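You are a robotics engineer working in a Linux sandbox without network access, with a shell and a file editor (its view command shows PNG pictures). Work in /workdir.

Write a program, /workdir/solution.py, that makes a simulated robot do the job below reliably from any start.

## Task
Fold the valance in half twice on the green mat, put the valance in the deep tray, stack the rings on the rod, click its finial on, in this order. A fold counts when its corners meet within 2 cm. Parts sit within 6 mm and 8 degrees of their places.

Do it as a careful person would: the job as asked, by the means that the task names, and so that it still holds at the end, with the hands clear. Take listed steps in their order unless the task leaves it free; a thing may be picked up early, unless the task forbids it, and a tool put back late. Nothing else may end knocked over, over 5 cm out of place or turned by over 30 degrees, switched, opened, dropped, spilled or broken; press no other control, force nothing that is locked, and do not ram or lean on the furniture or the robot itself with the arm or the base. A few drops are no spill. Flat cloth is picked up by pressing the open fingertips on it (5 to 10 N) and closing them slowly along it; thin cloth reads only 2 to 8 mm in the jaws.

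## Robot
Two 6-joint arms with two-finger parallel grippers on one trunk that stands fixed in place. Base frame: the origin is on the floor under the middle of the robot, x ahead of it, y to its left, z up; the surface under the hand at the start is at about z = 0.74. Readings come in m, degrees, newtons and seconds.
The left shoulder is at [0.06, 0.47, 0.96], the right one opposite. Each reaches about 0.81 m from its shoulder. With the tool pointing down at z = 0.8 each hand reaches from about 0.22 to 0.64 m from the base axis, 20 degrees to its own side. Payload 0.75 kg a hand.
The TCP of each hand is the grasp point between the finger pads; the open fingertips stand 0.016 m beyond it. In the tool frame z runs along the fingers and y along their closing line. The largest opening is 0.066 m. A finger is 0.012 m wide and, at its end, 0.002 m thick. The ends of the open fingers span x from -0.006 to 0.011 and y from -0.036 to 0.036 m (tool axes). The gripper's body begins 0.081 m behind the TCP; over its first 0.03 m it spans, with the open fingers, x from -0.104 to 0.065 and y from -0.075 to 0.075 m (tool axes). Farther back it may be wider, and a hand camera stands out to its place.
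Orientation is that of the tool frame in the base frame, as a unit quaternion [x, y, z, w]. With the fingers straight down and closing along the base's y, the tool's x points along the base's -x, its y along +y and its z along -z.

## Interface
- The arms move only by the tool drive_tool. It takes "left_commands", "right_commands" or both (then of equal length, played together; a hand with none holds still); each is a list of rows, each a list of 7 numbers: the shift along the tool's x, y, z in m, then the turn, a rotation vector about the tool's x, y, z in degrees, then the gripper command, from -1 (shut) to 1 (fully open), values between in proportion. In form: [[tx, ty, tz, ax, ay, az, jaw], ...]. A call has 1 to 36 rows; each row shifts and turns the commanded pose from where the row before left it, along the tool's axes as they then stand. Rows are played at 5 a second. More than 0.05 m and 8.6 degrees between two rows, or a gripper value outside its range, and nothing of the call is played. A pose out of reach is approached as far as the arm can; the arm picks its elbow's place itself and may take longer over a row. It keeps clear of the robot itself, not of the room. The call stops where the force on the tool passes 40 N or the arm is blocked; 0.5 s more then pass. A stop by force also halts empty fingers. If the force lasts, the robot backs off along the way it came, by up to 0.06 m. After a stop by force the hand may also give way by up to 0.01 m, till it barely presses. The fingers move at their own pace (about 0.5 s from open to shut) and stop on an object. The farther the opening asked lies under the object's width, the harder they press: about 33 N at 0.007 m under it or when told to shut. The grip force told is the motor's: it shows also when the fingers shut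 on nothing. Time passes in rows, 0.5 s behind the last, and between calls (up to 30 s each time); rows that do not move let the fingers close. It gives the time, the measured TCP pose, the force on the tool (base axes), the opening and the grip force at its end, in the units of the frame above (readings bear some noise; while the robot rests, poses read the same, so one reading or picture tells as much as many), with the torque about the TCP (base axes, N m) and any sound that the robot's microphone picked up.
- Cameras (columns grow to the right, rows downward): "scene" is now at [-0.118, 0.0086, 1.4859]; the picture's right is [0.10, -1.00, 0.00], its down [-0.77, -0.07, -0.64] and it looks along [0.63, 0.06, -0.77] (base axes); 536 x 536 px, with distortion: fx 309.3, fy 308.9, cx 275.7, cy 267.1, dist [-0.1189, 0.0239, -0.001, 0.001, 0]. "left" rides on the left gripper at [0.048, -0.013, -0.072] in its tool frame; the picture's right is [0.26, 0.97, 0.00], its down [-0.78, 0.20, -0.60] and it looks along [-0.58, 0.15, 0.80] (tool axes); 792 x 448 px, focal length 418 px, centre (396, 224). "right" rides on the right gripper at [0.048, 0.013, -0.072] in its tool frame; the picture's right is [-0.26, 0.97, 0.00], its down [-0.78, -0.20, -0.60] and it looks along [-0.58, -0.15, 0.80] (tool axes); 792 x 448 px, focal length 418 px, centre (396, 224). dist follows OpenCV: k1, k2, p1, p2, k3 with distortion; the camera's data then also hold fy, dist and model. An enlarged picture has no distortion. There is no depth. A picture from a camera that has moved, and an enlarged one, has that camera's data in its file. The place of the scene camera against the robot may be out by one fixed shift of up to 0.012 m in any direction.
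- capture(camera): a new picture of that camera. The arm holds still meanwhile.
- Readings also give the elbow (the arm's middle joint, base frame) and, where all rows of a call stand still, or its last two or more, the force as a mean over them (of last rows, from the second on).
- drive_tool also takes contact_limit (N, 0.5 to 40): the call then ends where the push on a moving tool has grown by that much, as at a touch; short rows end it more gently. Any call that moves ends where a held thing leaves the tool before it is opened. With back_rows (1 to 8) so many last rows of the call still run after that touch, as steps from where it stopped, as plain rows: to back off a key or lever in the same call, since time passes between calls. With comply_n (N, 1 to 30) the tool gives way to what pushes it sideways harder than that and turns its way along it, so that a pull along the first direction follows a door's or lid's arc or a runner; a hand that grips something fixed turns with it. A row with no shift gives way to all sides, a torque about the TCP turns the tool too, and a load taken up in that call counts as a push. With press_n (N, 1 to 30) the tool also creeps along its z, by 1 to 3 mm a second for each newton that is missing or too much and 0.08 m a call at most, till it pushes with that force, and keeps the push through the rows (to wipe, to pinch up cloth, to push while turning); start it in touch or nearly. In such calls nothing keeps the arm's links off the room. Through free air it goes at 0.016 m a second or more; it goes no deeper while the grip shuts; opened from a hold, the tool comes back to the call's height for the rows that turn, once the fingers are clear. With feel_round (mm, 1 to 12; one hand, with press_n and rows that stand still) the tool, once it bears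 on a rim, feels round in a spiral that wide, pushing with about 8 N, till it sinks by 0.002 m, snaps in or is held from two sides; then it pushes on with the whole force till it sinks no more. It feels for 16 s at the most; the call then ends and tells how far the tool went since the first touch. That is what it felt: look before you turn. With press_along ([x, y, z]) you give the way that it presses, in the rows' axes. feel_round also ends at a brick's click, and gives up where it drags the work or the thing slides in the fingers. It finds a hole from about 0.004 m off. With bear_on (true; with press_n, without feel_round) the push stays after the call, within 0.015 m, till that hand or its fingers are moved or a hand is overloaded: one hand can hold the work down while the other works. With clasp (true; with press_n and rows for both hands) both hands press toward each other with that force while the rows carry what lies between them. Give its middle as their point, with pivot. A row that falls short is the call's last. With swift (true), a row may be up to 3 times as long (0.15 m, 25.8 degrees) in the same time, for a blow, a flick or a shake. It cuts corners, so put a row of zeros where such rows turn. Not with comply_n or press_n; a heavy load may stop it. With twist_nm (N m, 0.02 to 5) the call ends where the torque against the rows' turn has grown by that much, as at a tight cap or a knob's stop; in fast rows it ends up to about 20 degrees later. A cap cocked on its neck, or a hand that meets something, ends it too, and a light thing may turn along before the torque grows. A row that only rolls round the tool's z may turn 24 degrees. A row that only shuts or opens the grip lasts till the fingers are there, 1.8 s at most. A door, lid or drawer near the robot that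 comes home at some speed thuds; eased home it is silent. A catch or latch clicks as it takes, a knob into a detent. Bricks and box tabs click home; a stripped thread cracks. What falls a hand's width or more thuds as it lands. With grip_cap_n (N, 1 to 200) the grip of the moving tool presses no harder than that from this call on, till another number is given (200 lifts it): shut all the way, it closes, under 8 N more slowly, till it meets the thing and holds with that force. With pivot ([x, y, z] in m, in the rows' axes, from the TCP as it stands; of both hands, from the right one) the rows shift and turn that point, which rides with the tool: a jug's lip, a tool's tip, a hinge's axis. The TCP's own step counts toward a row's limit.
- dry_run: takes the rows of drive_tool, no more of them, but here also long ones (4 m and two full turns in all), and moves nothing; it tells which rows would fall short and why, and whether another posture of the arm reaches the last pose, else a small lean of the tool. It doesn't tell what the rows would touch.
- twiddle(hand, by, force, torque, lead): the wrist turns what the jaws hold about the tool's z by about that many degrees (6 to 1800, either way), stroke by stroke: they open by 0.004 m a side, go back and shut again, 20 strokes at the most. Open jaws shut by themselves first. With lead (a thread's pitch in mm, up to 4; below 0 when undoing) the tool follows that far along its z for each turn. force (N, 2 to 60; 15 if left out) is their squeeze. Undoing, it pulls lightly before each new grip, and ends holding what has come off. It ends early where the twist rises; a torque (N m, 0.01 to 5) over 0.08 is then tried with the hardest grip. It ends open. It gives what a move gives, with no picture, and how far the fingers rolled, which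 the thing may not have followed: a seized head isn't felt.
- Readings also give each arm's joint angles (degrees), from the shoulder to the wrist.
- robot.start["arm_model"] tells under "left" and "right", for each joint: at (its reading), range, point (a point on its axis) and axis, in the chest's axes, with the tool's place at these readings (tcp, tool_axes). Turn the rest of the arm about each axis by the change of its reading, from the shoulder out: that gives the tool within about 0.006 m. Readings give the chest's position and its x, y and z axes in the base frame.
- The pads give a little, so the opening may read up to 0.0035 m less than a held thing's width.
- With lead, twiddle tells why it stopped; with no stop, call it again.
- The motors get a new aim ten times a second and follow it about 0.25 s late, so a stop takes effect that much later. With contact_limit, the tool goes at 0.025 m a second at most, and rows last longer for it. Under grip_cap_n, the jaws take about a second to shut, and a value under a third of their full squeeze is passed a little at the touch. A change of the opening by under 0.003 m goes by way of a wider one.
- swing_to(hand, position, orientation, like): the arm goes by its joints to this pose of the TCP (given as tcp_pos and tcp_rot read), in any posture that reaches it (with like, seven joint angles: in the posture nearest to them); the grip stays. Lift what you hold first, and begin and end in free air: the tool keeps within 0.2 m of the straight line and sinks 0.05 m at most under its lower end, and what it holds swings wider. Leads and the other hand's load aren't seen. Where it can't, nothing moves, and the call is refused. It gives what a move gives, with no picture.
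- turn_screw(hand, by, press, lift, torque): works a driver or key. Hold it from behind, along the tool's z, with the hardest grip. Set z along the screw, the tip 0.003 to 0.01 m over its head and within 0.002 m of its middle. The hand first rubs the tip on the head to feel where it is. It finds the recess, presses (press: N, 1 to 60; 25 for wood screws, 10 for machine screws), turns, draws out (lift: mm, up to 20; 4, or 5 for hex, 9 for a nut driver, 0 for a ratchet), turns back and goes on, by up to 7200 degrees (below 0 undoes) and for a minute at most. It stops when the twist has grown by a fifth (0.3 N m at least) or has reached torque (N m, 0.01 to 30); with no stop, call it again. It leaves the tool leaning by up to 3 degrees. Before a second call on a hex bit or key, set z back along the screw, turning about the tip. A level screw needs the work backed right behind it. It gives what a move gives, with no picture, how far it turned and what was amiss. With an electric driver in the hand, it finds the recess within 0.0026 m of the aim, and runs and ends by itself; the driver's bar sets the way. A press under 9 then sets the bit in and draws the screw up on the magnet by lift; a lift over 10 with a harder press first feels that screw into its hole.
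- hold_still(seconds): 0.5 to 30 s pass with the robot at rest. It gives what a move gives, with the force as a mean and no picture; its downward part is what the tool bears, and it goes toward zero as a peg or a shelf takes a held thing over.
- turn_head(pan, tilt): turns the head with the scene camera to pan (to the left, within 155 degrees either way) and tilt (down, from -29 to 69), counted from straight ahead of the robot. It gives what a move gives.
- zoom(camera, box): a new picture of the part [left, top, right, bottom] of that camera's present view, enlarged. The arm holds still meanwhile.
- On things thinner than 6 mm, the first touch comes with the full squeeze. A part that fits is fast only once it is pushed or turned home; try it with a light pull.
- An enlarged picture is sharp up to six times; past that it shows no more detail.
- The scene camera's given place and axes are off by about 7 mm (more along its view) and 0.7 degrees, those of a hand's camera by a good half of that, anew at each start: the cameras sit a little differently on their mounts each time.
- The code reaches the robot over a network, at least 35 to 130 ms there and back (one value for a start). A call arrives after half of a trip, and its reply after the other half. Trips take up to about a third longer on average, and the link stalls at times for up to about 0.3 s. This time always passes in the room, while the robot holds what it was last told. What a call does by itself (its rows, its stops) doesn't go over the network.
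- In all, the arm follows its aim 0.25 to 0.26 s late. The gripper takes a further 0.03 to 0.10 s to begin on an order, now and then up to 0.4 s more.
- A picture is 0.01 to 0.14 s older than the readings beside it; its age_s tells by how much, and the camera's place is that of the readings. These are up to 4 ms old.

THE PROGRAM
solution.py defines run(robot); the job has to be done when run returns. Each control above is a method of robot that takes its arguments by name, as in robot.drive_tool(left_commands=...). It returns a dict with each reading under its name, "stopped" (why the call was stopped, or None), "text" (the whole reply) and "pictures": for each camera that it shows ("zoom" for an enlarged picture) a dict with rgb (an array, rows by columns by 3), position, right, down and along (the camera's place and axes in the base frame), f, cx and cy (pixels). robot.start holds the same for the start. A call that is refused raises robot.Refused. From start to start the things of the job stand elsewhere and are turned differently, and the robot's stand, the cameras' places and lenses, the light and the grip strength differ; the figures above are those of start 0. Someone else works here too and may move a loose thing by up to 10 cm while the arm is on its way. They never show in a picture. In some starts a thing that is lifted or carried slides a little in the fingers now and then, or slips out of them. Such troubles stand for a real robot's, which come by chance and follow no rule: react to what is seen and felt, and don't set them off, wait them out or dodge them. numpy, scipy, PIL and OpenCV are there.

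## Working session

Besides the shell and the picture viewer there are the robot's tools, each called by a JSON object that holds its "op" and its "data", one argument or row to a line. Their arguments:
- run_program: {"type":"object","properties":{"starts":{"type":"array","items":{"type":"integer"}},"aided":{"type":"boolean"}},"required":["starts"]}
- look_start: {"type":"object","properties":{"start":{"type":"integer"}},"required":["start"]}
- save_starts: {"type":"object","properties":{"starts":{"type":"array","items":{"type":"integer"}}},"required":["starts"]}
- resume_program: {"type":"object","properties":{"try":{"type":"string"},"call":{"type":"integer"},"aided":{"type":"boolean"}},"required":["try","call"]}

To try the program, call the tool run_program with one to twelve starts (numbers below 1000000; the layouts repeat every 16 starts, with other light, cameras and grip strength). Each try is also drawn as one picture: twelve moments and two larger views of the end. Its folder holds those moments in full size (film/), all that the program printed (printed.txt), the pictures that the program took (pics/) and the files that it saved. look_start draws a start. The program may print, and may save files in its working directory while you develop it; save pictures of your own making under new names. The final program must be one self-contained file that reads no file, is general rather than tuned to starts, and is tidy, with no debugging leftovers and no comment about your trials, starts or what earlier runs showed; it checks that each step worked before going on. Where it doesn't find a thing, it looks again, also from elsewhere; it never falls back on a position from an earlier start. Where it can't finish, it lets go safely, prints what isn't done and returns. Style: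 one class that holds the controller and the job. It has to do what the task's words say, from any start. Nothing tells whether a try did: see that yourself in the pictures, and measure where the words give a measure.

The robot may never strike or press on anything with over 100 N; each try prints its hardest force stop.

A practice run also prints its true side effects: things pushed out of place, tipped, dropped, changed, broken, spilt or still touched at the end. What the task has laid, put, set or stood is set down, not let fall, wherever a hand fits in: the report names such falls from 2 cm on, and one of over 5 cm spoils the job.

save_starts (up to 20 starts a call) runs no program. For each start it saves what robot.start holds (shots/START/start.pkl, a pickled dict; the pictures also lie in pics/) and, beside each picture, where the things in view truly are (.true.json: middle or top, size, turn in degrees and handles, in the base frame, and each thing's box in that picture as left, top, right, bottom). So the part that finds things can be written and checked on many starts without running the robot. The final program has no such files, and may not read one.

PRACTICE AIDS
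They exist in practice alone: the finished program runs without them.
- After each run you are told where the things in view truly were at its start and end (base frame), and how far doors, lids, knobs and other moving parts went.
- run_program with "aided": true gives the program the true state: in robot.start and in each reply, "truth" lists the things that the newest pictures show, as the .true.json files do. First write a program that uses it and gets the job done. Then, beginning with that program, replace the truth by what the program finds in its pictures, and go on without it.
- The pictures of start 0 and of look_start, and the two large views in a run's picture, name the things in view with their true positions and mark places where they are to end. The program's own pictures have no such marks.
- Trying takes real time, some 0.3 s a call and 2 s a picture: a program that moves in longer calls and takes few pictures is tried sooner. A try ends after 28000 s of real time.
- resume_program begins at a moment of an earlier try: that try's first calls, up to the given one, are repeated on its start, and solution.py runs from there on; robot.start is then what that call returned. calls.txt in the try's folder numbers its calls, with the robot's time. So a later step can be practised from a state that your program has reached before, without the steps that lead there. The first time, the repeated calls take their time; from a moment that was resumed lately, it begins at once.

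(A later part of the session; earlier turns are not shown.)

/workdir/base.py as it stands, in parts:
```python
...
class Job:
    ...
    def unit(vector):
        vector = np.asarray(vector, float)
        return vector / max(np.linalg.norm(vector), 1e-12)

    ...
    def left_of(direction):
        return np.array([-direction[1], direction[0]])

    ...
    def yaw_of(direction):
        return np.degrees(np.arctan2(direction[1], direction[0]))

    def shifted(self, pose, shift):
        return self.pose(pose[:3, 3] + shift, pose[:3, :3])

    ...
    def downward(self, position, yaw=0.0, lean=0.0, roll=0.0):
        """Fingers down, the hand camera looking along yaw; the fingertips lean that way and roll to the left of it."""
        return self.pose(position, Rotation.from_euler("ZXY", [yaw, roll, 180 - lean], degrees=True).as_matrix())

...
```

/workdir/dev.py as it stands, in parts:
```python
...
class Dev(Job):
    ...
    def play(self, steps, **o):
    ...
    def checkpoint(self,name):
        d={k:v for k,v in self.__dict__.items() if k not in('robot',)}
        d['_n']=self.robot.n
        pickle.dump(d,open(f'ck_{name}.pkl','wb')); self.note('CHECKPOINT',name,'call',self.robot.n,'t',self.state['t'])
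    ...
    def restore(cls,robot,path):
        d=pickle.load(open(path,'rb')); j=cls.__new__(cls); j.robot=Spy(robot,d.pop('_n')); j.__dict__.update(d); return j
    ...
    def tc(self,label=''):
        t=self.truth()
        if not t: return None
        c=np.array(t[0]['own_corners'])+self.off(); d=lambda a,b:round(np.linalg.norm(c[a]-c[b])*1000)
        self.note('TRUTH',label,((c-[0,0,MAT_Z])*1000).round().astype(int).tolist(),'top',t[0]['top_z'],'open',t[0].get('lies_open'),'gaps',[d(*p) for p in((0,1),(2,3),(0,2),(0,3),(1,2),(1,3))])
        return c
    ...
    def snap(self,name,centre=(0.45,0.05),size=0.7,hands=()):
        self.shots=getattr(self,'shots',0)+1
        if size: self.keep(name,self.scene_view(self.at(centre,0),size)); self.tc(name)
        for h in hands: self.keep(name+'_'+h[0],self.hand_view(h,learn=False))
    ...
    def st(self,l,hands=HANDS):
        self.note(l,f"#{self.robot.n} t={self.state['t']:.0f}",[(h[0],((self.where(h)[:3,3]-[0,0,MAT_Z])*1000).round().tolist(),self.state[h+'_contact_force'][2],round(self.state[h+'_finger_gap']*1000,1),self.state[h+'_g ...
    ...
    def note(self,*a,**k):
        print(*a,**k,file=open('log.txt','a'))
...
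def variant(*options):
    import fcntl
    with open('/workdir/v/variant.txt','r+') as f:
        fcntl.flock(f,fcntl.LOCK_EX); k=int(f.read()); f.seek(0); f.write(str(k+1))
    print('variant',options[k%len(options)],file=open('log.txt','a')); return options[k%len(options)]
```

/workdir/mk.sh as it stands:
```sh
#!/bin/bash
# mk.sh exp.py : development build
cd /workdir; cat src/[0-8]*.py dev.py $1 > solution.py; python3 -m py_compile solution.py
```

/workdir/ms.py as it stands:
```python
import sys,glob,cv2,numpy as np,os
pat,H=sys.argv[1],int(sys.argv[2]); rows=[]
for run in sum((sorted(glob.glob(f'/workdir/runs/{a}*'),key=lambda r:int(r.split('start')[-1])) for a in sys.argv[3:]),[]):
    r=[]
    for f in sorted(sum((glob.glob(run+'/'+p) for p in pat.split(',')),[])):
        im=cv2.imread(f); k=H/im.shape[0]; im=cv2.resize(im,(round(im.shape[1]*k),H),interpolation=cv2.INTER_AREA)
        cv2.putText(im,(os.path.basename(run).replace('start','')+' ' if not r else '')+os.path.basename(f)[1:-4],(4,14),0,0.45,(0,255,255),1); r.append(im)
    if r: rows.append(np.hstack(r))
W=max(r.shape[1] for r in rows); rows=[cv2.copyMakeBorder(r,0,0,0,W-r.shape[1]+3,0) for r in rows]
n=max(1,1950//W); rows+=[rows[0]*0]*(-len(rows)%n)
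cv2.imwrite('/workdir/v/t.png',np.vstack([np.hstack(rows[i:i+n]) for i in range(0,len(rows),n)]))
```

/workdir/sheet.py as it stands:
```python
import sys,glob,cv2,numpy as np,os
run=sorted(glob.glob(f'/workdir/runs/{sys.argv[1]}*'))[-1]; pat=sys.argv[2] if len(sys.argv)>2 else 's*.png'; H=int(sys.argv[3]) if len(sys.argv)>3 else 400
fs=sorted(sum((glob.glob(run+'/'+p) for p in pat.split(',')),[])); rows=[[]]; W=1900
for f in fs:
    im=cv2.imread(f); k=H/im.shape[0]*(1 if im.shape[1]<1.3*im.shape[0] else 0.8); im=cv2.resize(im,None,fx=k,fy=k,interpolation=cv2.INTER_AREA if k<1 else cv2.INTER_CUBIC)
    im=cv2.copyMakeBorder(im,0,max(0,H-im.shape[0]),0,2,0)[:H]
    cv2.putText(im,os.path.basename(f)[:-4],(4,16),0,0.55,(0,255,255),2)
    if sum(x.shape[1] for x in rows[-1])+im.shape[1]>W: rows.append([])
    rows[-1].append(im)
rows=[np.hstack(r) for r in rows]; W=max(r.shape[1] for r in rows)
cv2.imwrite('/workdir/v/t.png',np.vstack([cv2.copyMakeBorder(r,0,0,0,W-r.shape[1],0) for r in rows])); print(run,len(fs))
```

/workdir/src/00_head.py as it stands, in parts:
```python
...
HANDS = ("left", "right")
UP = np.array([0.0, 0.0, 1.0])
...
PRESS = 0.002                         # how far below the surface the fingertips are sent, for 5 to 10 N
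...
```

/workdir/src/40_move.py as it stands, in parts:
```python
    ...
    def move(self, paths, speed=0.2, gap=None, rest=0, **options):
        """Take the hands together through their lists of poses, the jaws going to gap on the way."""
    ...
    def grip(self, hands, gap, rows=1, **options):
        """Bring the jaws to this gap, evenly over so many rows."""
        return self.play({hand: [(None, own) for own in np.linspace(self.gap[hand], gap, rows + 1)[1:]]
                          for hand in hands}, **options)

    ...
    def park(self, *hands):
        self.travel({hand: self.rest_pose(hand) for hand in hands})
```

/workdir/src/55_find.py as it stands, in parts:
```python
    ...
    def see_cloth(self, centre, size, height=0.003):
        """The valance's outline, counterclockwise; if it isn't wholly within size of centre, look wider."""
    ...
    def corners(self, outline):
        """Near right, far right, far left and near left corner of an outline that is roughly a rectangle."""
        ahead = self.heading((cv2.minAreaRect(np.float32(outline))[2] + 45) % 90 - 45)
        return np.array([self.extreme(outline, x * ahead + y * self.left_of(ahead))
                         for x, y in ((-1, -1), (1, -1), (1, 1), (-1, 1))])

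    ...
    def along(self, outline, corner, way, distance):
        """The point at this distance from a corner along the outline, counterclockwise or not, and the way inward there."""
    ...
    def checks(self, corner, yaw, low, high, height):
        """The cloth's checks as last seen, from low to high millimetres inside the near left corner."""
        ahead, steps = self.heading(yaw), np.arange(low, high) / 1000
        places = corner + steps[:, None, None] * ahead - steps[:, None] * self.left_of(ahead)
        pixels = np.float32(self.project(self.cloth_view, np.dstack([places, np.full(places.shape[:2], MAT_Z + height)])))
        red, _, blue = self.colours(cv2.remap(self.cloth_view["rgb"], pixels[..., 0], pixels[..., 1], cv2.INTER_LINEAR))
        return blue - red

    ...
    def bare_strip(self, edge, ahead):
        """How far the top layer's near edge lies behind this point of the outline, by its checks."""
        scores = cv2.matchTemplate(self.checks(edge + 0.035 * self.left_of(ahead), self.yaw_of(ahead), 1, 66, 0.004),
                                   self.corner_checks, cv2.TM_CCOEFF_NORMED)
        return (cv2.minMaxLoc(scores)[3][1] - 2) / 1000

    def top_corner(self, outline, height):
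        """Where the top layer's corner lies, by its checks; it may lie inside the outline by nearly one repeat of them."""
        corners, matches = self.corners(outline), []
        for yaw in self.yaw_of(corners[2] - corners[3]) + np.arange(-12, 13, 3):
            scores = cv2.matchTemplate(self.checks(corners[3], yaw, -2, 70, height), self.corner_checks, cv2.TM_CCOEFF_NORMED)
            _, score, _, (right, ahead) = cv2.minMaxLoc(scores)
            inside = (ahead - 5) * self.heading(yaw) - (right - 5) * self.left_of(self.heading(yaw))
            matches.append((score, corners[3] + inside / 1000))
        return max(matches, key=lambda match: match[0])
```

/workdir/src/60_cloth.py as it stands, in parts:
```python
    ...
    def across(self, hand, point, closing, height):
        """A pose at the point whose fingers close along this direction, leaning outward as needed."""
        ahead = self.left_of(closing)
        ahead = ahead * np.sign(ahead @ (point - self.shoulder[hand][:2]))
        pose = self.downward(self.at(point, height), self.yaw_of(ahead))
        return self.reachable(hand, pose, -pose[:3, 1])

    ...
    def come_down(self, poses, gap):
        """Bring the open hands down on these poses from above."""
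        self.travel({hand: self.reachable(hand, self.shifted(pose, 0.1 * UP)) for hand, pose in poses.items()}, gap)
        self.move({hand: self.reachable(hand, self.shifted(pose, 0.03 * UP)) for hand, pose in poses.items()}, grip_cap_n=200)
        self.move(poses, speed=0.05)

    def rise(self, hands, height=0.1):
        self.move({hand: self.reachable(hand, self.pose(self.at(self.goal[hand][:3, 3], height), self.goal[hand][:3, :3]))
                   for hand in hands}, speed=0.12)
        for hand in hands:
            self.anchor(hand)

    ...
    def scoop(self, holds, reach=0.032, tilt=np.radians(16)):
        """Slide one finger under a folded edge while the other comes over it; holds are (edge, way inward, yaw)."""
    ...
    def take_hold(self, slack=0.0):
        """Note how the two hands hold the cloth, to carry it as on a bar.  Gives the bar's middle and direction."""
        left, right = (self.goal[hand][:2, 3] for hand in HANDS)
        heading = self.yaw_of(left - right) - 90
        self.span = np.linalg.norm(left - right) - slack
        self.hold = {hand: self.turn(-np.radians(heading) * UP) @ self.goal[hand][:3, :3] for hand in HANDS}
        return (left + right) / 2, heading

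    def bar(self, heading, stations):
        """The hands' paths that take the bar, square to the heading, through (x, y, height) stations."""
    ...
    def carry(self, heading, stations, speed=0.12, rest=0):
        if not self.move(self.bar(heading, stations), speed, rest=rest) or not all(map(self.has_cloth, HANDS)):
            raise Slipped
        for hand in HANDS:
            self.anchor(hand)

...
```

View /workdir/v/t.png

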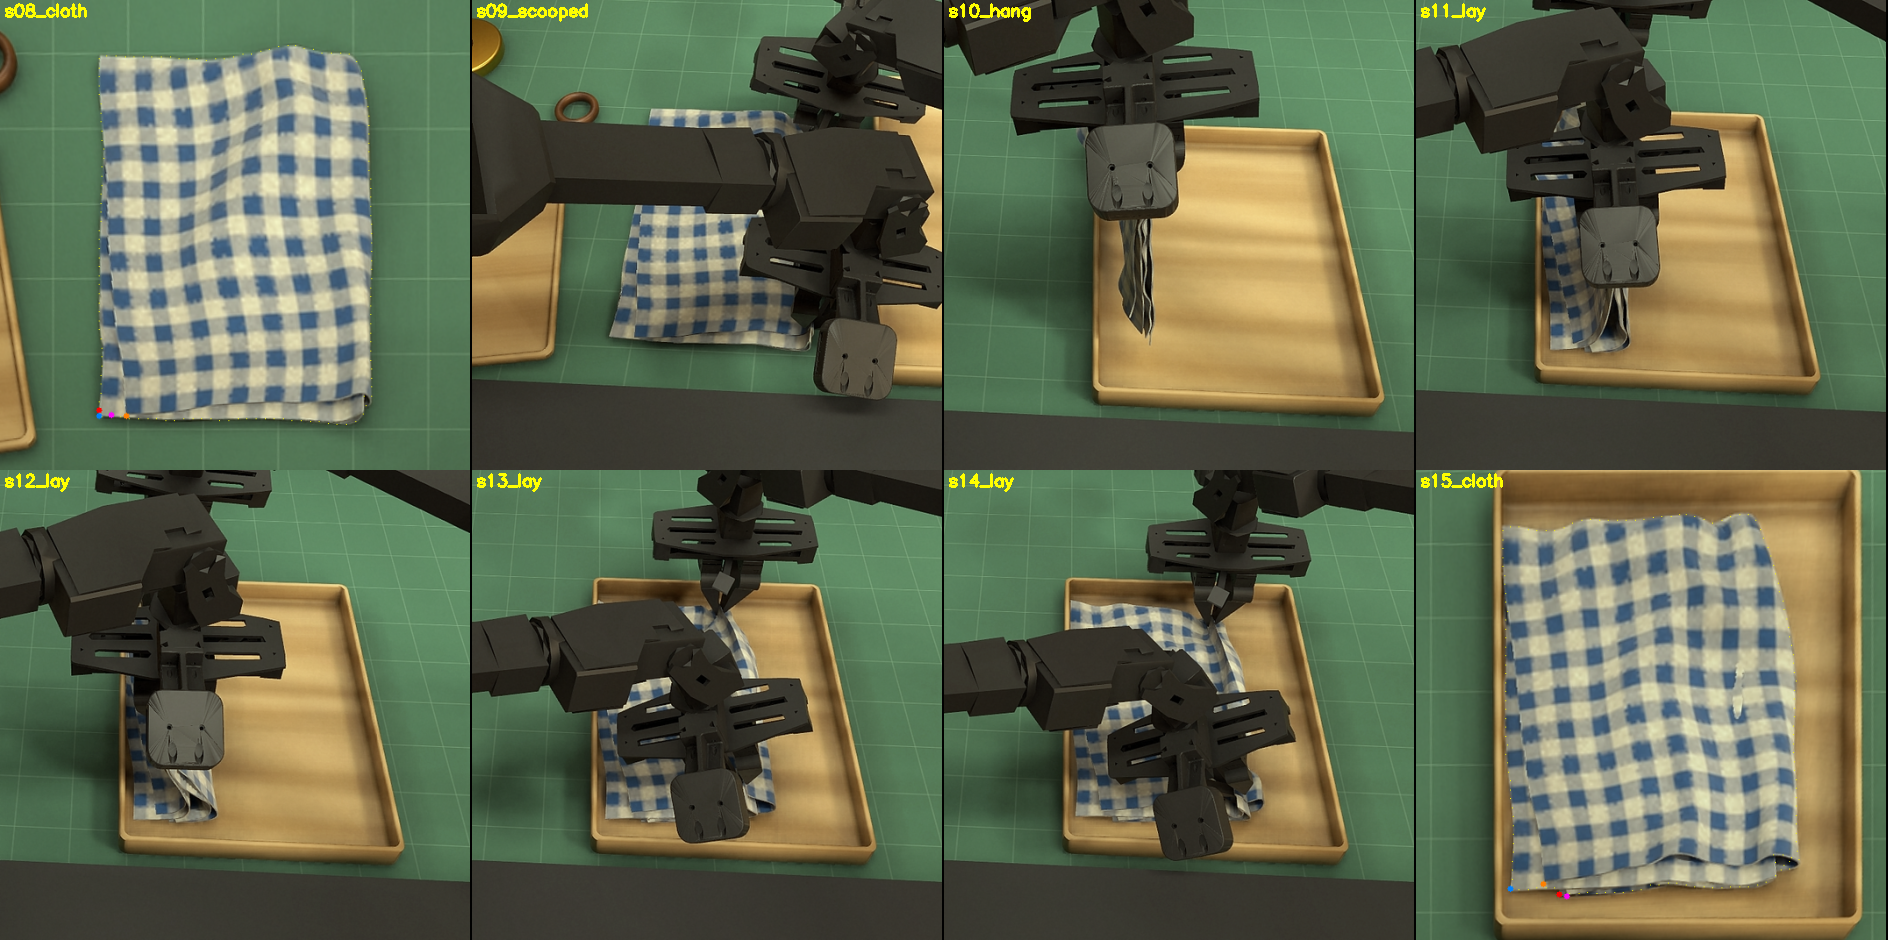

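```bash
cd /workdir; cat > e42.py <<'E'
def run(robot):
    j=Dev.restore(robot,'/workdir/runs/062_start12/ck_pulled.pkl'); self=j
    outline,tray=j.outline,j.tray; corners = self.corners(outline)
    inward = self.left_of(self.unit(corners[1] - corners[0]))
    length = np.linalg.norm(corners[1] - corners[0])
    holds = {}
    for hand, distance, way in (("left", 0.025, 1), ("right", length - 0.03, -1)):
        holds[hand] = (self.along(outline, corners[0], 1, distance)[0], inward, self.yaw_of(way * self.left_of(inward)))
    self.scoop(holds); j.snap('scooped',(0.38,j.lane+0.08),0.4)
    middle, heading = self.take_hold()
    self.hold = {hand: self.downward(UP, yaw)[:3, :3] for hand, yaw in zip(HANDS, (90, -90))}
    x,y=tray[0]; x+=0.01
    self.carry(90, [(middle[0], middle[1], 0.045)],0.08)
    for path in ([(0.12,0.055),(0.06,0.055)],[(0.0,0.05)],[(-0.05,0.035)],[(-0.08,0.018)]):
        self.carry(90,[(x,y+d,h) for d,h in path],0.08); j.st('lay'); j.snap('lay',tray[0]+(0.03,0.05),0.45)
    self.grip(HANDS, 0.024, 2)
    self.move(self.bar(90, [(x,y-0.09,0.04),(x,y-0.09,0.1)]), speed=0.1)
    self.park(*HANDS); j.stage='in'; j.see_cloth(tray[0],0.4,0.008)
E
./mk.sh e42.py
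```

```text
(no output)
```

{"op": "resume_program", "data": {
  "try": "062_start12",
  "call": 80,
  "aided": true
}}

```text
start 12: the program ran to its end; ended at 179 s after 19 calls; force stops 0; side effects: none; picture: runs/063_start12/film.png
truly, at the start (base frame, m): valance middle [0.434, 0.011, 0.746], its own corners [[0.379, -0.011, 0.742], [0.331, -0.235, 0.745], [0.425, 0.037, 0.754], [0.553, 0.255, 0.742]], 60% lying open; green mat top [0.612, 0.019, 0.74], turned -90.0 degrees; order tray top [0.443, -0.374, 0.745], turned -93.0 degrees; curtain ring rod middle [0.564, 0.403, 0.785], turned -23.0 degrees; curtain ring middle [0.34, 0.377, 0.75], turned -72.0 degrees; curtain ring middle [0.371, 0.544, 0.745], turned -168.0 degrees; curtain ring middle [0.493, 0.271, 0.745], turned -88.0 degrees; curtain ring middle [0.276, 0.366, 0.75], turned 33.0 degrees; curtain ring middle [0.32, 0.465, 0.745], turned 135.0 degrees; ball finial middle [0.408, 0.304, 0.76], turned -81.0 degrees; curtain ring tray middle [0.331, 0.327, 0.744], turned -81.0 degrees
truly, at the end (base frame, m): valance middle [0.382, -0.151, 0.749], its own corners [[0.255, -0.079, 0.746], [0.255, -0.092, 0.748], [0.255, -0.083, 0.748], [0.258, -0.102, 0.751]], 26% lying open; green mat top [0.612, 0.019, 0.74], turned -90.0 degrees; order tray top [0.38, -0.134, 0.745], turned -90.0 degrees; curtain ring rod middle [0.564, 0.403, 0.785], turned -23.0 degrees; curtain ring middle [0.34, 0.377, 0.75], turned -72.0 degrees; curtain ring middle [0.371, 0.544, 0.745], turned -168.0 degrees; curtain ring middle [0.493, 0.271, 0.745], turned -88.0 degrees; curtain ring middle [0.276, 0.366, 0.75], turned 33.0 degrees; curtain ring middle [0.32, 0.465, 0.745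], turned 135.0 degrees; ball finial middle [0.408, 0.304, 0.76], turned -81.0 degrees; curtain ring tray middle [0.331, 0.327, 0.744], turned -81.0 degrees; bobbin case middle [0.35, -0.62, 0.747], turned -90.0 degrees; hem guide middle [0.275, -0.664, 0.748], turned -90.0 degrees; bobbin cover middle [0.445, -0.625, 0.758], turned -90.0 degrees; wound bobbin middle [0.35, -0.69, 0.746], turned -90.0 degrees; thread guide post middle [0.51, -0.62, 0.766], turned -90.0 degrees
```

```bash
cd /workdir; cut -c1-230 runs/063*/log.txt; python3 sheet.py 063 's*.png' 400
```

```text
scooped #85 t=162 [('l', [280.0, 34.0, 8.0], 3.1, 7.8, 11.7), ('r', [467.0, 45.0, 6.0], 2.8, 2.6, 13.5)]
TRUTH scooped [[263, 194, 1], [259, 187, 3], [259, 195, 4], [258, 173, 6]] top 0.767 open 0.24 gaps [8, 22, 5, 22, 8, 14]
lay #88 t=166 [('l', [301.0, -77.0, 56.0], -0.2, 5.7, 13.5), ('r', [482.0, -74.0, 57.0], -1.2, 2.1, 12.7)]
TRUTH lay [[264, 63, 1], [263, 50, 2], [263, 58, 3], [266, 38, 8]] top 0.812 open 0.23 gaps [13, 21, 5, 26, 8, 14]
lay #90 t=167 [('l', [301.0, -138.0, 53.0], 0.5, 5.7, 12.4), ('r', [483.0, -136.0, 49.0], -1.6, 2.1, 13.1)]
TRUTH lay [[257, -21, 32], [258, -28, 23], [258, -22, 32], [262, -35, 20]] top 0.809 open 0.21 gaps [11, 18, 1, 19, 11, 9]
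lay #92 t=169 [('l', [301.0, -187.0, 38.0], -0.2, 5.7, 12.7), ('r', [483.0, -187.0, 34.0], -0.6, 2.1, 12.5)]
TRUTH lay [[259, -52, 6], [259, -65, 8], [259, -56, 8], [262, -76, 11]] top 0.792 open 0.23 gaps [13, 20, 4, 25, 9, 12]
lay #94 t=170 [('l', [298.0, -218.0, 24.0], 1.9, 5.5, 12.4), ('r', [482.0, -213.0, 20.0], 0.3, 2.3, 12.6)]
TRUTH lay [[255, -80, 6], [255, -93, 8], [255, -84, 8], [258, -104, 11]] top 0.778 open 0.24 gaps [13, 20, 4, 25, 9, 12]
TRUTH in [[255, -80, 6], [255, -93, 8], [255, -84, 8], [258, -103, 11]] top 0.773 open 0.26 gaps [13, 19, 4, 24, 9, 11]
corners [[285.0, -254.0], [511.0, -222.0], [496.0, -45.0], [254.0, -81.0]]
/workdir/runs/063_start12 6
```

View /workdir/v/t.png

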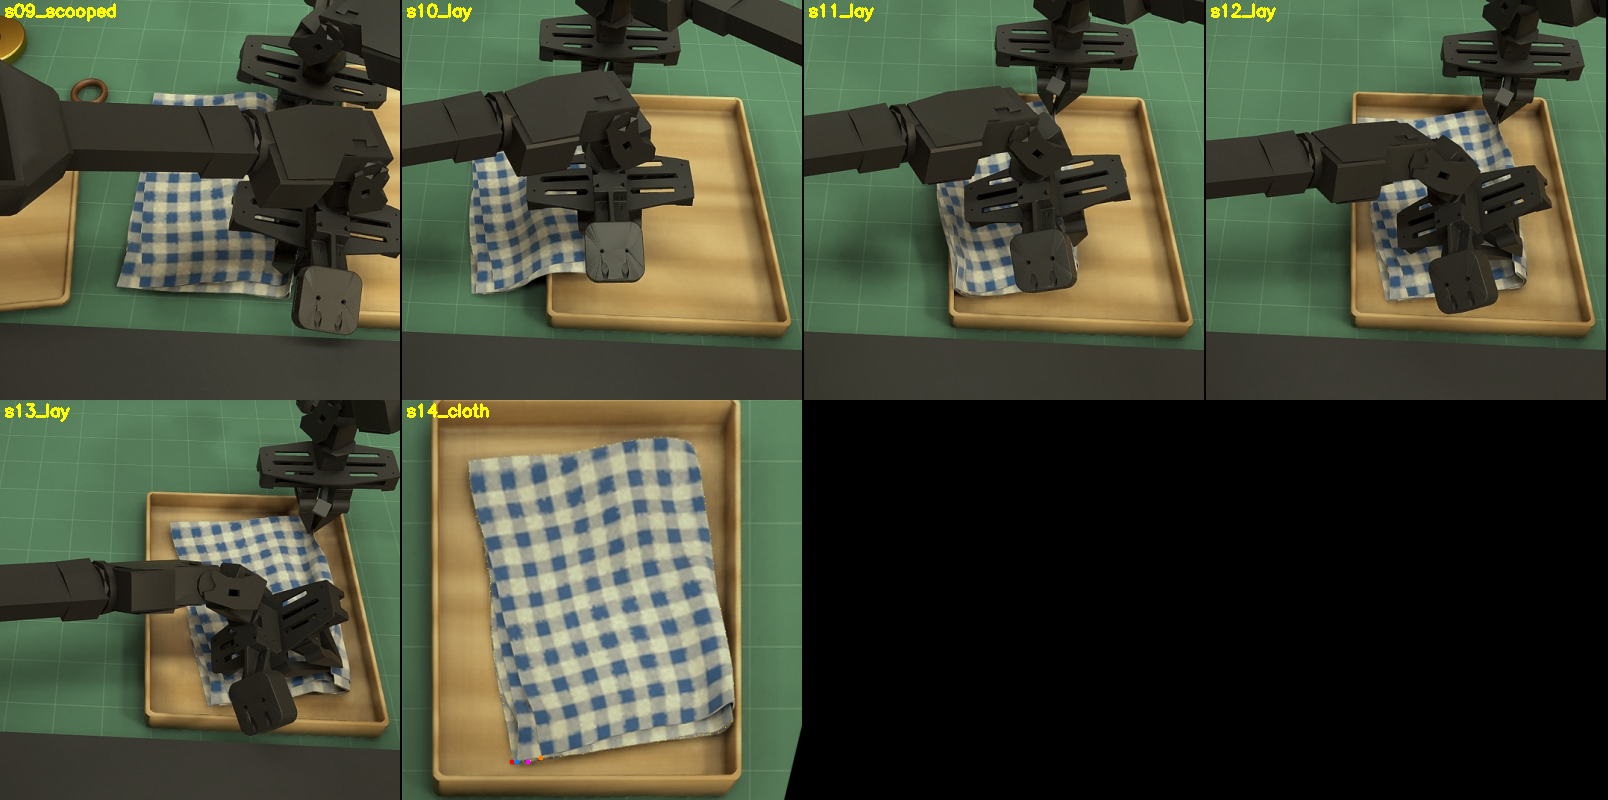

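```bash
cd /workdir; python3 - <<'E'
import re
s=open('src/55_find.py').read()
s=s.replace("self.checks(corners[3], yaw, -2, 70, height)","self.checks(corners[3], yaw, -1, 66, height)").replace("(ahead - 5) * self.heading(yaw) - (right - 5)","(ahead - 4) * self.heading(yaw) - (right - 4)")
open('src/55_find.py','w').write(s)
E
cat > e43.py <<'E'
def run(robot):
    V=variant(dict(k=0.4,a=0.008,at=0.025,ins=0.012),dict(k=0.0,a=0.008,at=0.06,ins=0.012))
    j=Dev.restore(robot,'/workdir/runs/053_start12/ck_fold1.pkl'); self=j
    def look():
        outline=j.see_cloth((0.38,j.lane),0.5)
        corners = self.corners(outline)
        near, far = (self.along(outline, corners[start], 1, np.linalg.norm(corners[start] - corners[end]) / 2)[0] for start, end in ((3, 0), (1, 2)))
        ahead = self.unit(far - near)
        bare=j.bare_strip(near,ahead); s,top=j.top_corner(outline,0.004); j.note('near',near*1000,'bare',bare,'top',(top-corners[3])*1000)
        return ahead,top
    j.stage='f1'; ahead,top=look()
    for n in range(2):
        left=j.left_of(ahead); way=j.unit(left+V['k']*ahead)
        pin=top+V['at']*ahead-V['ins']*left; a=V['a']; G=0.034
        def pose(outer,inner):
            return j.across('left',pin+(outer+inner-G)/2*way,way,-PRESS),G+outer-inner-0.002
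        p,g=pose(0,0); j.come_down({'left':p},g); j.st('on',['left'])
        j.play({'left':[pose(0,a*k) for k in (.5,1,1,1)]}); j.st('closed',['left']); j.snap('f1c',(0.3,j.lane+0.13),0.25,['left'])
        j.play({'left':[pose(a*k,a) for k in (.5,1,1,1)]}); j.st('opened',['left']); j.snap('f1o',(0.3,j.lane+0.13),0.25,['left'])
        j.rise(['left']); j.park('left')
        j.stage='f1'+'bc'[n]; ahead,top=look()
E
./mk.sh e43.py; echo -n 0 > v/variant.txt
```

```text
(no output)
```

{"op": "resume_program", "data": {
  "try": "053_start12",
  "call": 49,
  "aided": true
}}

```text
start 12: the program ran to its end; ended at 109 s after 25 calls; force stops 0; side effects: none; picture: runs/064_start12/film.png
truly, at the start (base frame, m): valance middle [0.434, 0.011, 0.746], its own corners [[0.379, -0.011, 0.742], [0.331, -0.235, 0.745], [0.425, 0.037, 0.754], [0.553, 0.255, 0.742]], 60% lying open; green mat top [0.612, 0.019, 0.74], turned -90.0 degrees; order tray top [0.443, -0.374, 0.745], turned -93.0 degrees; curtain ring rod middle [0.564, 0.403, 0.785], turned -23.0 degrees; curtain ring middle [0.34, 0.377, 0.75], turned -72.0 degrees; curtain ring middle [0.371, 0.544, 0.745], turned -168.0 degrees; curtain ring middle [0.493, 0.271, 0.745], turned -88.0 degrees; curtain ring middle [0.276, 0.366, 0.75], turned 33.0 degrees; curtain ring middle [0.32, 0.465, 0.745], turned 135.0 degrees; ball finial middle [0.408, 0.304, 0.76], turned -81.0 degrees; curtain ring tray middle [0.331, 0.327, 0.744], turned -81.0 degrees
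truly, at the end (base frame, m): valance middle [0.373, 0.035, 0.742], its own corners [[0.253, -0.143, 0.742], [0.258, -0.133, 0.741], [0.266, 0.222, 0.741], [0.263, 0.208, 0.743]], 51% lying open; green mat top [0.612, 0.019, 0.74], turned -90.0 degrees; order tray top [0.443, -0.374, 0.745], turned -93.0 degrees; curtain ring rod middle [0.564, 0.403, 0.785], turned -23.0 degrees; curtain ring middle [0.34, 0.377, 0.75], turned -72.0 degrees; curtain ring middle [0.371, 0.544, 0.745], turned -168.0 degrees; curtain ring middle [0.493, 0.271, 0.745], turned -88.0 degrees; curtain ring middle [0.276, 0.366, 0.75], turned 33.0 degrees; curtain ring middle [0.32, 0.465, 0.745], turned 135.0 degrees; ball finial middle [0.408, 0.304, 0.76], turned -81.0 degrees; curtain ring tray middle [0.331, 0.327, 0.744], turned -81.0 degrees; deep tray middle [0.443, -0.374, 0.755], turned -93.0 degrees; bobbin case middle [0.35, -0.62, 0.747], turned -90.0 degrees; hem guide middle [0.275, -0.664, 0.748], turned -90.0 degrees; bobbin cover middle [0.445, -0.625, 0.758], turned -90.0 degrees; wound bobbin middle [0.35, -0.69, 0.746], turned -90.0 degrees
```

```bash
cd /workdir; grep -v ^corners runs/064*/log.txt| cut -c1-130 ; python3 sheet.py 064 's*_l.png,s*cloth.png' 400
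```

```text
variant {'k': 0.4, 'a': 0.008, 'at': 0.025, 'ins': 0.012}
TRUTH f1 [[256, -150, 2], [260, -137, 1], [262, 217, 1], [260, 201, 3]] top 0.755 open 0.5 gaps [14, 16, 367, 351, 354, 338]
near [251.5  33.6] bare 0.01 top [ -0.9 -15. ]
on #53 t=90 [('l', [278.0, 174.0, 2.0], 12.4, 31.7, 0.0)]
closed #54 t=91 [('l', [279.0, 174.0, 2.0], 6.0, 24.2, 0.7)]
TRUTH f1c [[256, -149, 2], [259, -136, 1], [263, 215, 1], [261, 199, 7]] top 0.754 open 0.5 gaps [13, 17, 364, 348, 351, 335]
opened #57 t=93 [('l', [280.0, 174.0, 2.0], 6.9, 31.2, 0.1)]
TRUTH f1o [[256, -149, 2], [259, -136, 1], [264, 217, 1], [263, 202, 4]] top 0.754 open 0.5 gaps [13, 15, 366, 351, 353, 338]
TRUTH f1b [[256, -149, 2], [259, -136, 1], [264, 218, 1], [262, 204, 3]] top 0.754 open 0.5 gaps [13, 14, 367, 353, 354, 340]
near [251.6  34.7] bare 0.01 top [ -0.9 -15. ]
on #65 t=102 [('l', [281.0, 175.0, 2.0], 10.5, 31.7, 0.2)]
closed #66 t=103 [('l', [282.0, 173.0, 2.0], 7.3, 23.1, 0.0)]
TRUTH f1c [[253, -144, 2], [258, -134, 1], [265, 218, 1], [264, 196, 12]] top 0.754 open 0.5 gaps [11, 25, 362, 340, 352, 330]
opened #69 t=105 [('l', [284.0, 176.0, 2.0], 3.9, 31.2, 0.0)]
TRUTH f1o [[253, -144, 2], [258, -134, 1], [266, 221, 1], [265, 204, 7]] top 0.754 open 0.51 gaps [11, 18, 365, 348, 355, 338]
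TRUTH f1c [[253, -144, 2], [258, -134, 1], [266, 221, 1], [263, 207, 3]] top 0.754 open 0.51 gaps [11, 14, 365, 351, 355, 341]
near [252.3  38. ] bare 0.009 top [ -0.1 -14. ]
/workdir/runs/064_start12 7
```

View /workdir/v/t.png

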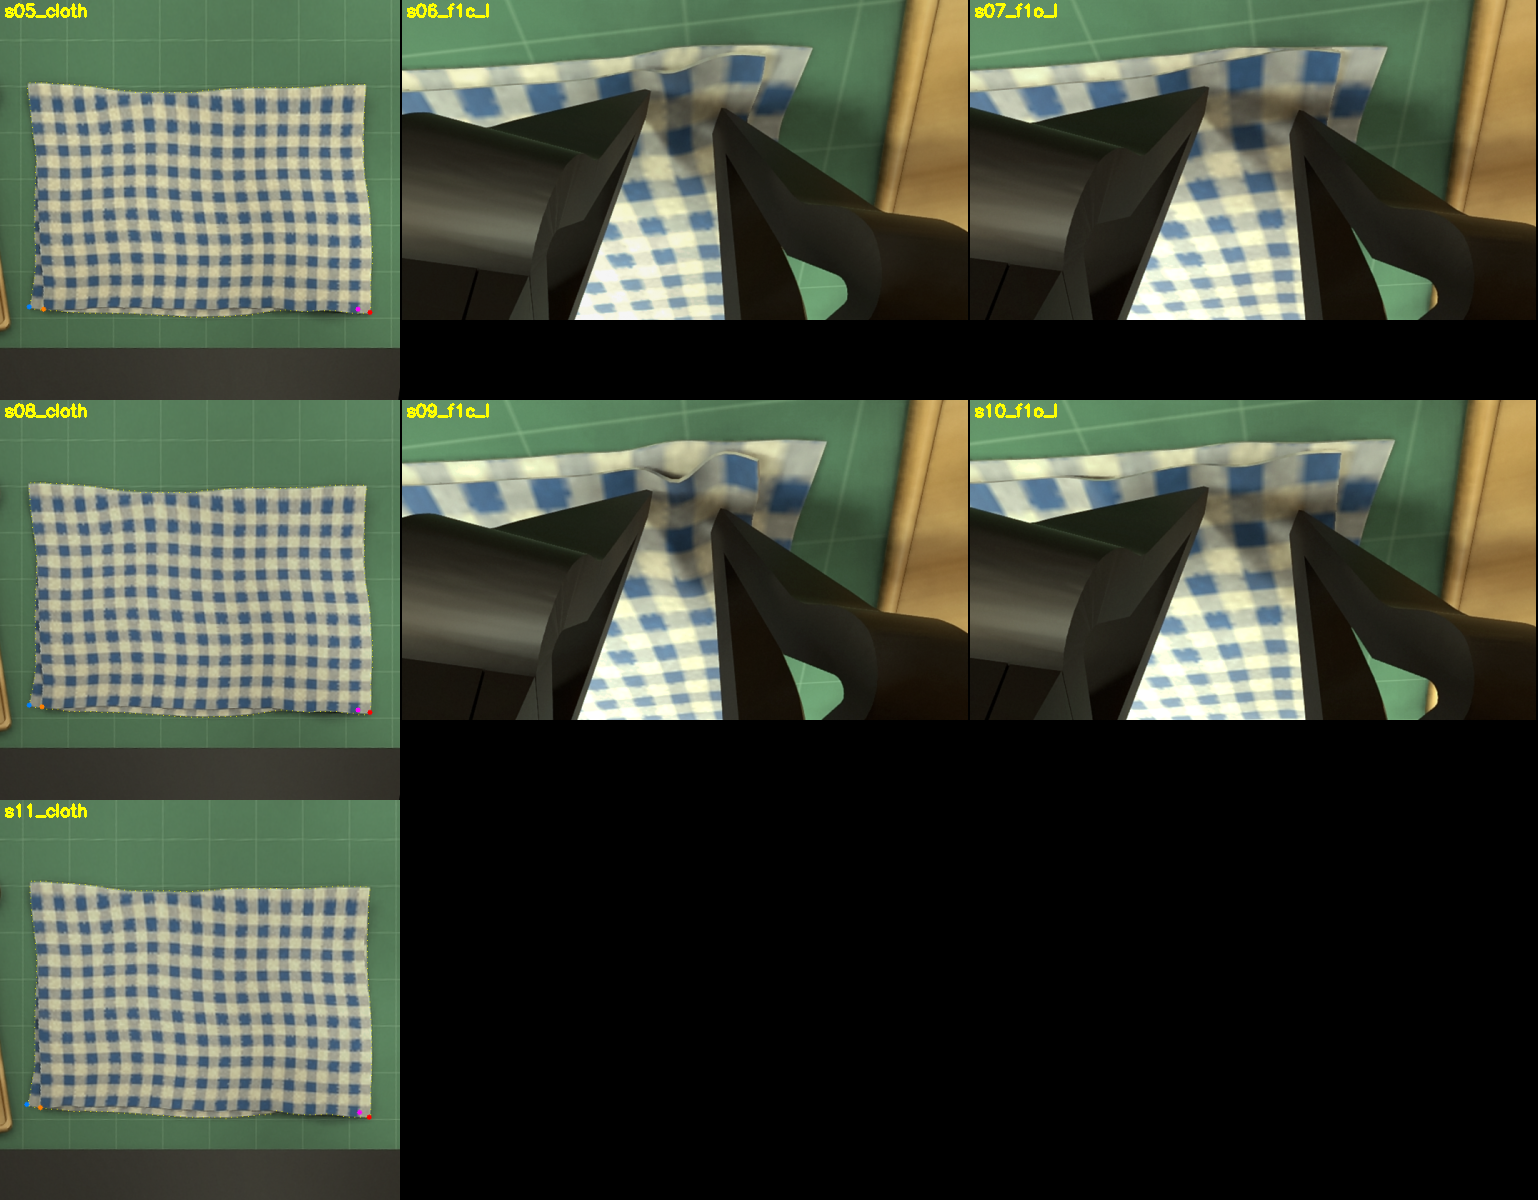

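```bash
cd /workdir; cat > e44.py <<'E'
def run(robot):
    V=variant(dict(k=0.0,a=0.024,at=0.018,ins=0.006),dict(k=0.4,a=0.024,at=0.018,ins=0.006))
    j=Dev.restore(robot,'/workdir/runs/053_start12/ck_fold1.pkl'); self=j
    def look():
        outline=j.see_cloth((0.38,j.lane),0.5)
        corners = self.corners(outline)
        near, far = (self.along(outline, corners[start], 1, np.linalg.norm(corners[start] - corners[end]) / 2)[0] for start, end in ((3, 0), (1, 2)))
        ahead = self.unit(far - near)
        bare=j.bare_strip(near,ahead); s,top=j.top_corner(outline,0.004); j.note('near',near*1000,'bare',bare,'top',(top-corners[3])*1000)
        return ahead,top
    j.stage='f1'; ahead,top=look()
    for n in range(2):
        left=j.left_of(ahead); way=j.unit(left+V['k']*ahead)
        G=0.048; pin=top+V['at']*ahead-V['ins']*left-(G/2+0.001)*left+G/2*V['k']*ahead*0.5
        p=j.across('left',pin,way,-PRESS); j.come_down({'left':p},G); j.st('on',['left'])
        j.grip(['left'],G-V['a'],4); j.st('closed',['left']); j.snap('f1c',(0.3,j.lane+0.13),0.25,['left'])
        j.rise(['left']); j.park('left')
        j.stage='f1'+'bc'[n]; ahead,top=look(); j.checkpoint(f'shift{n}')
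E
./mk.sh e44.py; echo -n 0 > v/variant.txt
```

```text
(no output)
```

{"op": "resume_program", "data": {
  "try": "053_start12",
  "call": 49,
  "aided": true
}}

```text
start 12: the program ran to its end; ended at 108 s after 20 calls; force stops 0; side effects: none; picture: runs/065_start12/film.png
truly, at the start (base frame, m): valance middle [0.434, 0.011, 0.746], its own corners [[0.379, -0.011, 0.742], [0.331, -0.235, 0.745], [0.425, 0.037, 0.754], [0.553, 0.255, 0.742]], 60% lying open; green mat top [0.612, 0.019, 0.74], turned -90.0 degrees; order tray top [0.443, -0.374, 0.745], turned -93.0 degrees; curtain ring rod middle [0.564, 0.403, 0.785], turned -23.0 degrees; curtain ring middle [0.34, 0.377, 0.75], turned -72.0 degrees; curtain ring middle [0.371, 0.544, 0.745], turned -168.0 degrees; curtain ring middle [0.493, 0.271, 0.745], turned -88.0 degrees; curtain ring middle [0.276, 0.366, 0.75], turned 33.0 degrees; curtain ring middle [0.32, 0.465, 0.745], turned 135.0 degrees; ball finial middle [0.408, 0.304, 0.76], turned -81.0 degrees; curtain ring tray middle [0.331, 0.327, 0.744], turned -81.0 degrees
truly, at the end (base frame, m): valance middle [0.372, 0.036, 0.742], its own corners [[0.251, -0.14, 0.741], [0.258, -0.134, 0.741], [0.261, 0.213, 0.741], [0.262, 0.198, 0.744]], 50% lying open; green mat top [0.612, 0.019, 0.74], turned -90.0 degrees; order tray top [0.443, -0.374, 0.745], turned -93.0 degrees; curtain ring rod middle [0.564, 0.403, 0.785], turned -23.0 degrees; curtain ring middle [0.34, 0.377, 0.75], turned -72.0 degrees; curtain ring middle [0.371, 0.544, 0.745], turned -168.0 degrees; curtain ring middle [0.493, 0.271, 0.745], turned -88.0 degrees; curtain ring middle [0.276, 0.366, 0.75], turned 33.0 degrees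; curtain ring middle [0.32, 0.465, 0.745], turned 135.0 degrees; ball finial middle [0.408, 0.304, 0.76], turned -81.0 degrees; curtain ring tray middle [0.331, 0.327, 0.744], turned -81.0 degrees; deep tray middle [0.443, -0.374, 0.755], turned -93.0 degrees; bobbin case middle [0.35, -0.62, 0.747], turned -90.0 degrees; hem guide middle [0.275, -0.664, 0.748], turned -90.0 degrees; bobbin cover middle [0.445, -0.625, 0.758], turned -90.0 degrees; wound bobbin middle [0.35, -0.69, 0.746], turned -90.0 degrees
```

{"op": "resume_program", "data": {
  "try": "053_start12",
  "call": 49,
  "aided": true
}}

```text
start 12: the program ran to its end; ended at 108 s after 19 calls; force stops 0; side effects: none; picture: runs/066_start12/film.png
truly, at the start (base frame, m): valance middle [0.434, 0.011, 0.746], its own corners [[0.379, -0.011, 0.742], [0.331, -0.235, 0.745], [0.425, 0.037, 0.754], [0.553, 0.255, 0.742]], 60% lying open; green mat top [0.612, 0.019, 0.74], turned -90.0 degrees; order tray top [0.443, -0.374, 0.745], turned -93.0 degrees; curtain ring rod middle [0.564, 0.403, 0.785], turned -23.0 degrees; curtain ring middle [0.34, 0.377, 0.75], turned -72.0 degrees; curtain ring middle [0.371, 0.544, 0.745], turned -168.0 degrees; curtain ring middle [0.493, 0.271, 0.745], turned -88.0 degrees; curtain ring middle [0.276, 0.366, 0.75], turned 33.0 degrees; curtain ring middle [0.32, 0.465, 0.745], turned 135.0 degrees; ball finial middle [0.408, 0.304, 0.76], turned -81.0 degrees; curtain ring tray middle [0.331, 0.327, 0.744], turned -81.0 degrees
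truly, at the end (base frame, m): valance middle [0.372, 0.04, 0.742], its own corners [[0.243, -0.127, 0.741], [0.255, -0.128, 0.741], [0.266, 0.22, 0.741], [0.265, 0.21, 0.747]], 50% lying open; green mat top [0.612, 0.019, 0.74], turned -90.0 degrees; order tray top [0.443, -0.374, 0.745], turned -93.0 degrees; curtain ring rod middle [0.564, 0.403, 0.785], turned -23.0 degrees; curtain ring middle [0.34, 0.377, 0.75], turned -72.0 degrees; curtain ring middle [0.371, 0.544, 0.745], turned -168.0 degrees; curtain ring middle [0.493, 0.271, 0.745], turned -88.0 degrees; curtain ring middle [0.276, 0.366, 0.75], turned 33.0 degrees; curtain ring middle [0.32, 0.465, 0.745], turned 135.0 degrees; ball finial middle [0.408, 0.304, 0.76], turned -81.0 degrees; curtain ring tray middle [0.331, 0.327, 0.744], turned -81.0 degrees; deep tray middle [0.443, -0.374, 0.755], turned -93.0 degrees; bobbin case middle [0.35, -0.62, 0.747], turned -90.0 degrees; hem guide middle [0.275, -0.664, 0.748], turned -90.0 degrees; bobbin cover middle [0.445, -0.625, 0.758], turned -90.0 degrees; wound bobbin middle [0.35, -0.69, 0.746], turned -90.0 degrees
```

```bash
cd /workdir; grep -hv ^corners runs/06[56]*/log.txt| cut -c1-130 ; python3 ms.py 's*_l.png,s*cloth.png' 290 065 066
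```

```text
variant {'k': 0.0, 'a': 0.024, 'at': 0.018, 'ins': 0.006}
TRUTH f1 [[256, -150, 2], [260, -137, 1], [262, 217, 1], [260, 201, 3]] top 0.755 open 0.5 gaps [14, 16, 367, 351, 354, 338]
near [251.5  33.6] bare 0.01 top [ -0.9 -15. ]
on #53 t=90 [('l', [278.0, 170.0, 2.0], 11.1, 47.8, 0.3)]
STOP #54 t=92 l n=4 at [279.7 168.3   1.9] err [0. 0. 0.] [0. 0. 0.] F [0.1, -0.2, 5.2] gap 29.9 0.1  stopped in row 3 (left hand)
closed #54 t=92 [('l', [280.0, 168.0, 2.0], 5.2, 29.9, 0.1)]
TRUTH f1c [[253, -143, 2], [259, -135, 1], [264, 207, 1], [262, 192, 6]] top 0.755 open 0.5 gaps [10, 16, 350, 335, 342, 327]
TRUTH f1b [[251, -141, 1], [258, -135, 1], [261, 211, 1], [260, 202, 4]] top 0.756 open 0.5 gaps [9, 10, 352, 343, 346, 337]
near [251.5  34.9] bare 0.009 top [24.  -9.5]
CHECKPOINT shift0 call 60 t 96.5
on #63 t=101 [('l', [302.0, 168.0, 2.0], 7.8, 47.6, 0.7)]
closed #64 t=104 [('l', [306.0, 166.0, 2.0], 5.8, 24.2, 0.0)]
TRUTH f1c [[251, -141, 1], [258, -135, 1], [265, 210, 1], [266, 190, 3]] top 0.757 open 0.5 gaps [9, 20, 351, 331, 345, 325]
TRUTH f1c [[251, -141, 1], [258, -135, 1], [261, 212, 1], [262, 197, 4]] top 0.758 open 0.5 gaps [9, 15, 353, 338, 347, 332]
near [251.5  35.3] bare 0.009 top [ 11.  -23.3]
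CHECKPOINT shift1 call 69 t 107.9
variant {'k': 0.4, 'a': 0.024, 'at': 0.018, 'ins': 0.006}
TRUTH f1 [[256, -150, 2], [260, -137, 1], [262, 217, 1], [260, 201, 3]] top 0.755 open 0.5 gaps [14, 16, 367, 351, 354, 338]
near [251.5  33.6] bare 0.01 top [ -0.9 -15. ]
on #53 t=90 [('l', [282.0, 171.0, 2.0], 11.1, 47.6, 0.0)]
closed #54 t=92 [('l', [285.0, 169.0, 2.0], 10.6, 22.6, 1.7)]
TRUTH f1c [[252, -142, 1], [259, -135, 1], [264, 214, 1], [260, 189, 7]] top 0.755 open 0.5 gaps [10, 26, 356, 331, 349, 324]
TRUTH f1b [[252, -142, 1], [259, -135, 1], [264, 218, 1], [259, 193, 3]] top 0.755 open 0.5 gaps [10, 26, 360, 335, 353, 328]
near [251.6  38.1] bare 0.01 top [13.  -3.3]
CHECKPOINT shift0 call 59 t 96.7
on #62 t=101 [('l', [299.0, 181.0, 1.0], 9.4, 47.3, 0.0)]
closed #63 t=104 [('l', [299.0, 180.0, 1.0], 9.7, 24.4, 0.1)]
TRUTH f1c [[247, -134, 1], [255, -129, 1], [263, 208, 1], [269, 201, 10]] top 0.761 open 0.49 gaps [9, 13, 342, 336, 337, 330]
TRUTH f1c [[243, -128, 1], [255, -129, 1], [266, 219, 1], [265, 209, 7]] top 0.757 open 0.5 gaps [12, 12, 348, 338, 348, 338]
near [252.8  45.4] bare 0.009 top [  9.8 -21.7]
CHECKPOINT shift1 call 68 t 108.3
```

View /workdir/v/t.png

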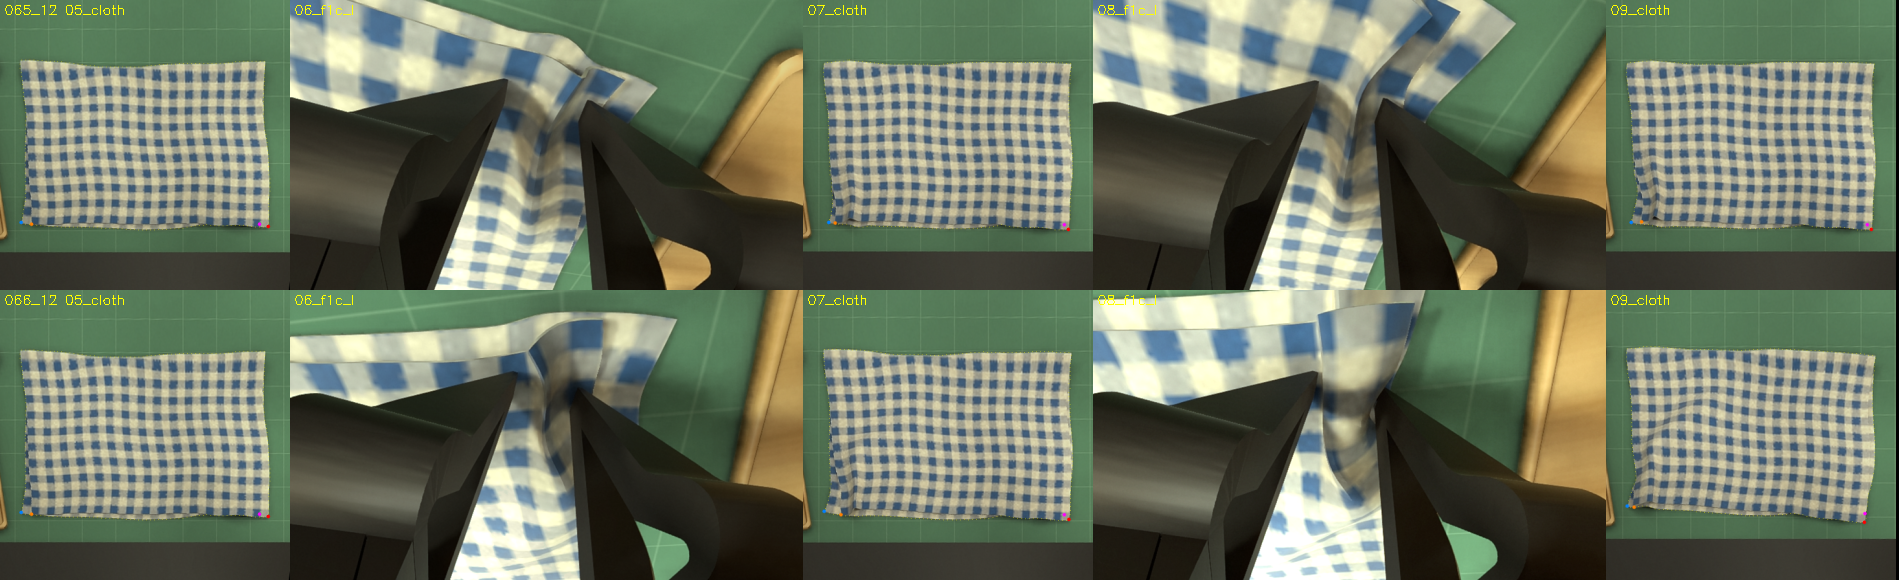

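```bash
cd /workdir; cat > e45.py <<'E'
def run(robot):
    j=Dev.restore(robot,'/workdir/runs/053_start12/ck_fold1.pkl'); self=j
    def look():
        outline=j.see_cloth((0.38,j.lane),0.5)
        corners = self.corners(outline)
        near, far = (self.along(outline, corners[start], 1, np.linalg.norm(corners[start] - corners[end]) / 2)[0] for start, end in ((3, 0), (1, 2)))
        ahead = self.unit(far - near)
        bare=j.bare_strip(near,ahead); s,top=j.top_corner(outline,0.004); j.note('bare',bare,'top',(top-corners[3])*1000)
        c=j.tc('x')
        return ahead,c[3,:2]
    j.stage='f1'; ahead,top=look()
    for n,(h,k,a,speed) in enumerate(variant([(0.002,0.3,0.012,0.02),(-0.002,0.3,0.012,0.02),(0.002,0.3,0.012,0.1),(0.002,0.3,-0.012,0.02)])):
        left=j.left_of(ahead); way=j.unit(left+k*ahead)
        p=j.across('left',top+0.022*ahead-0.018*left,ahead,h); j.come_down({'left':p},0.012); j.st('on',['left'])
        j.move({'left':j.shifted(p,np.r_[a*way,0])},speed=speed,rest=1); j.st('dragged',['left'])
        j.rise(['left']); j.park('left')
        j.stage='f1'+'bcdef'[n]; ahead,top=look()
E
./mk.sh e45.py; echo -n 0 > v/variant.txt
```

```text
(no output)
```

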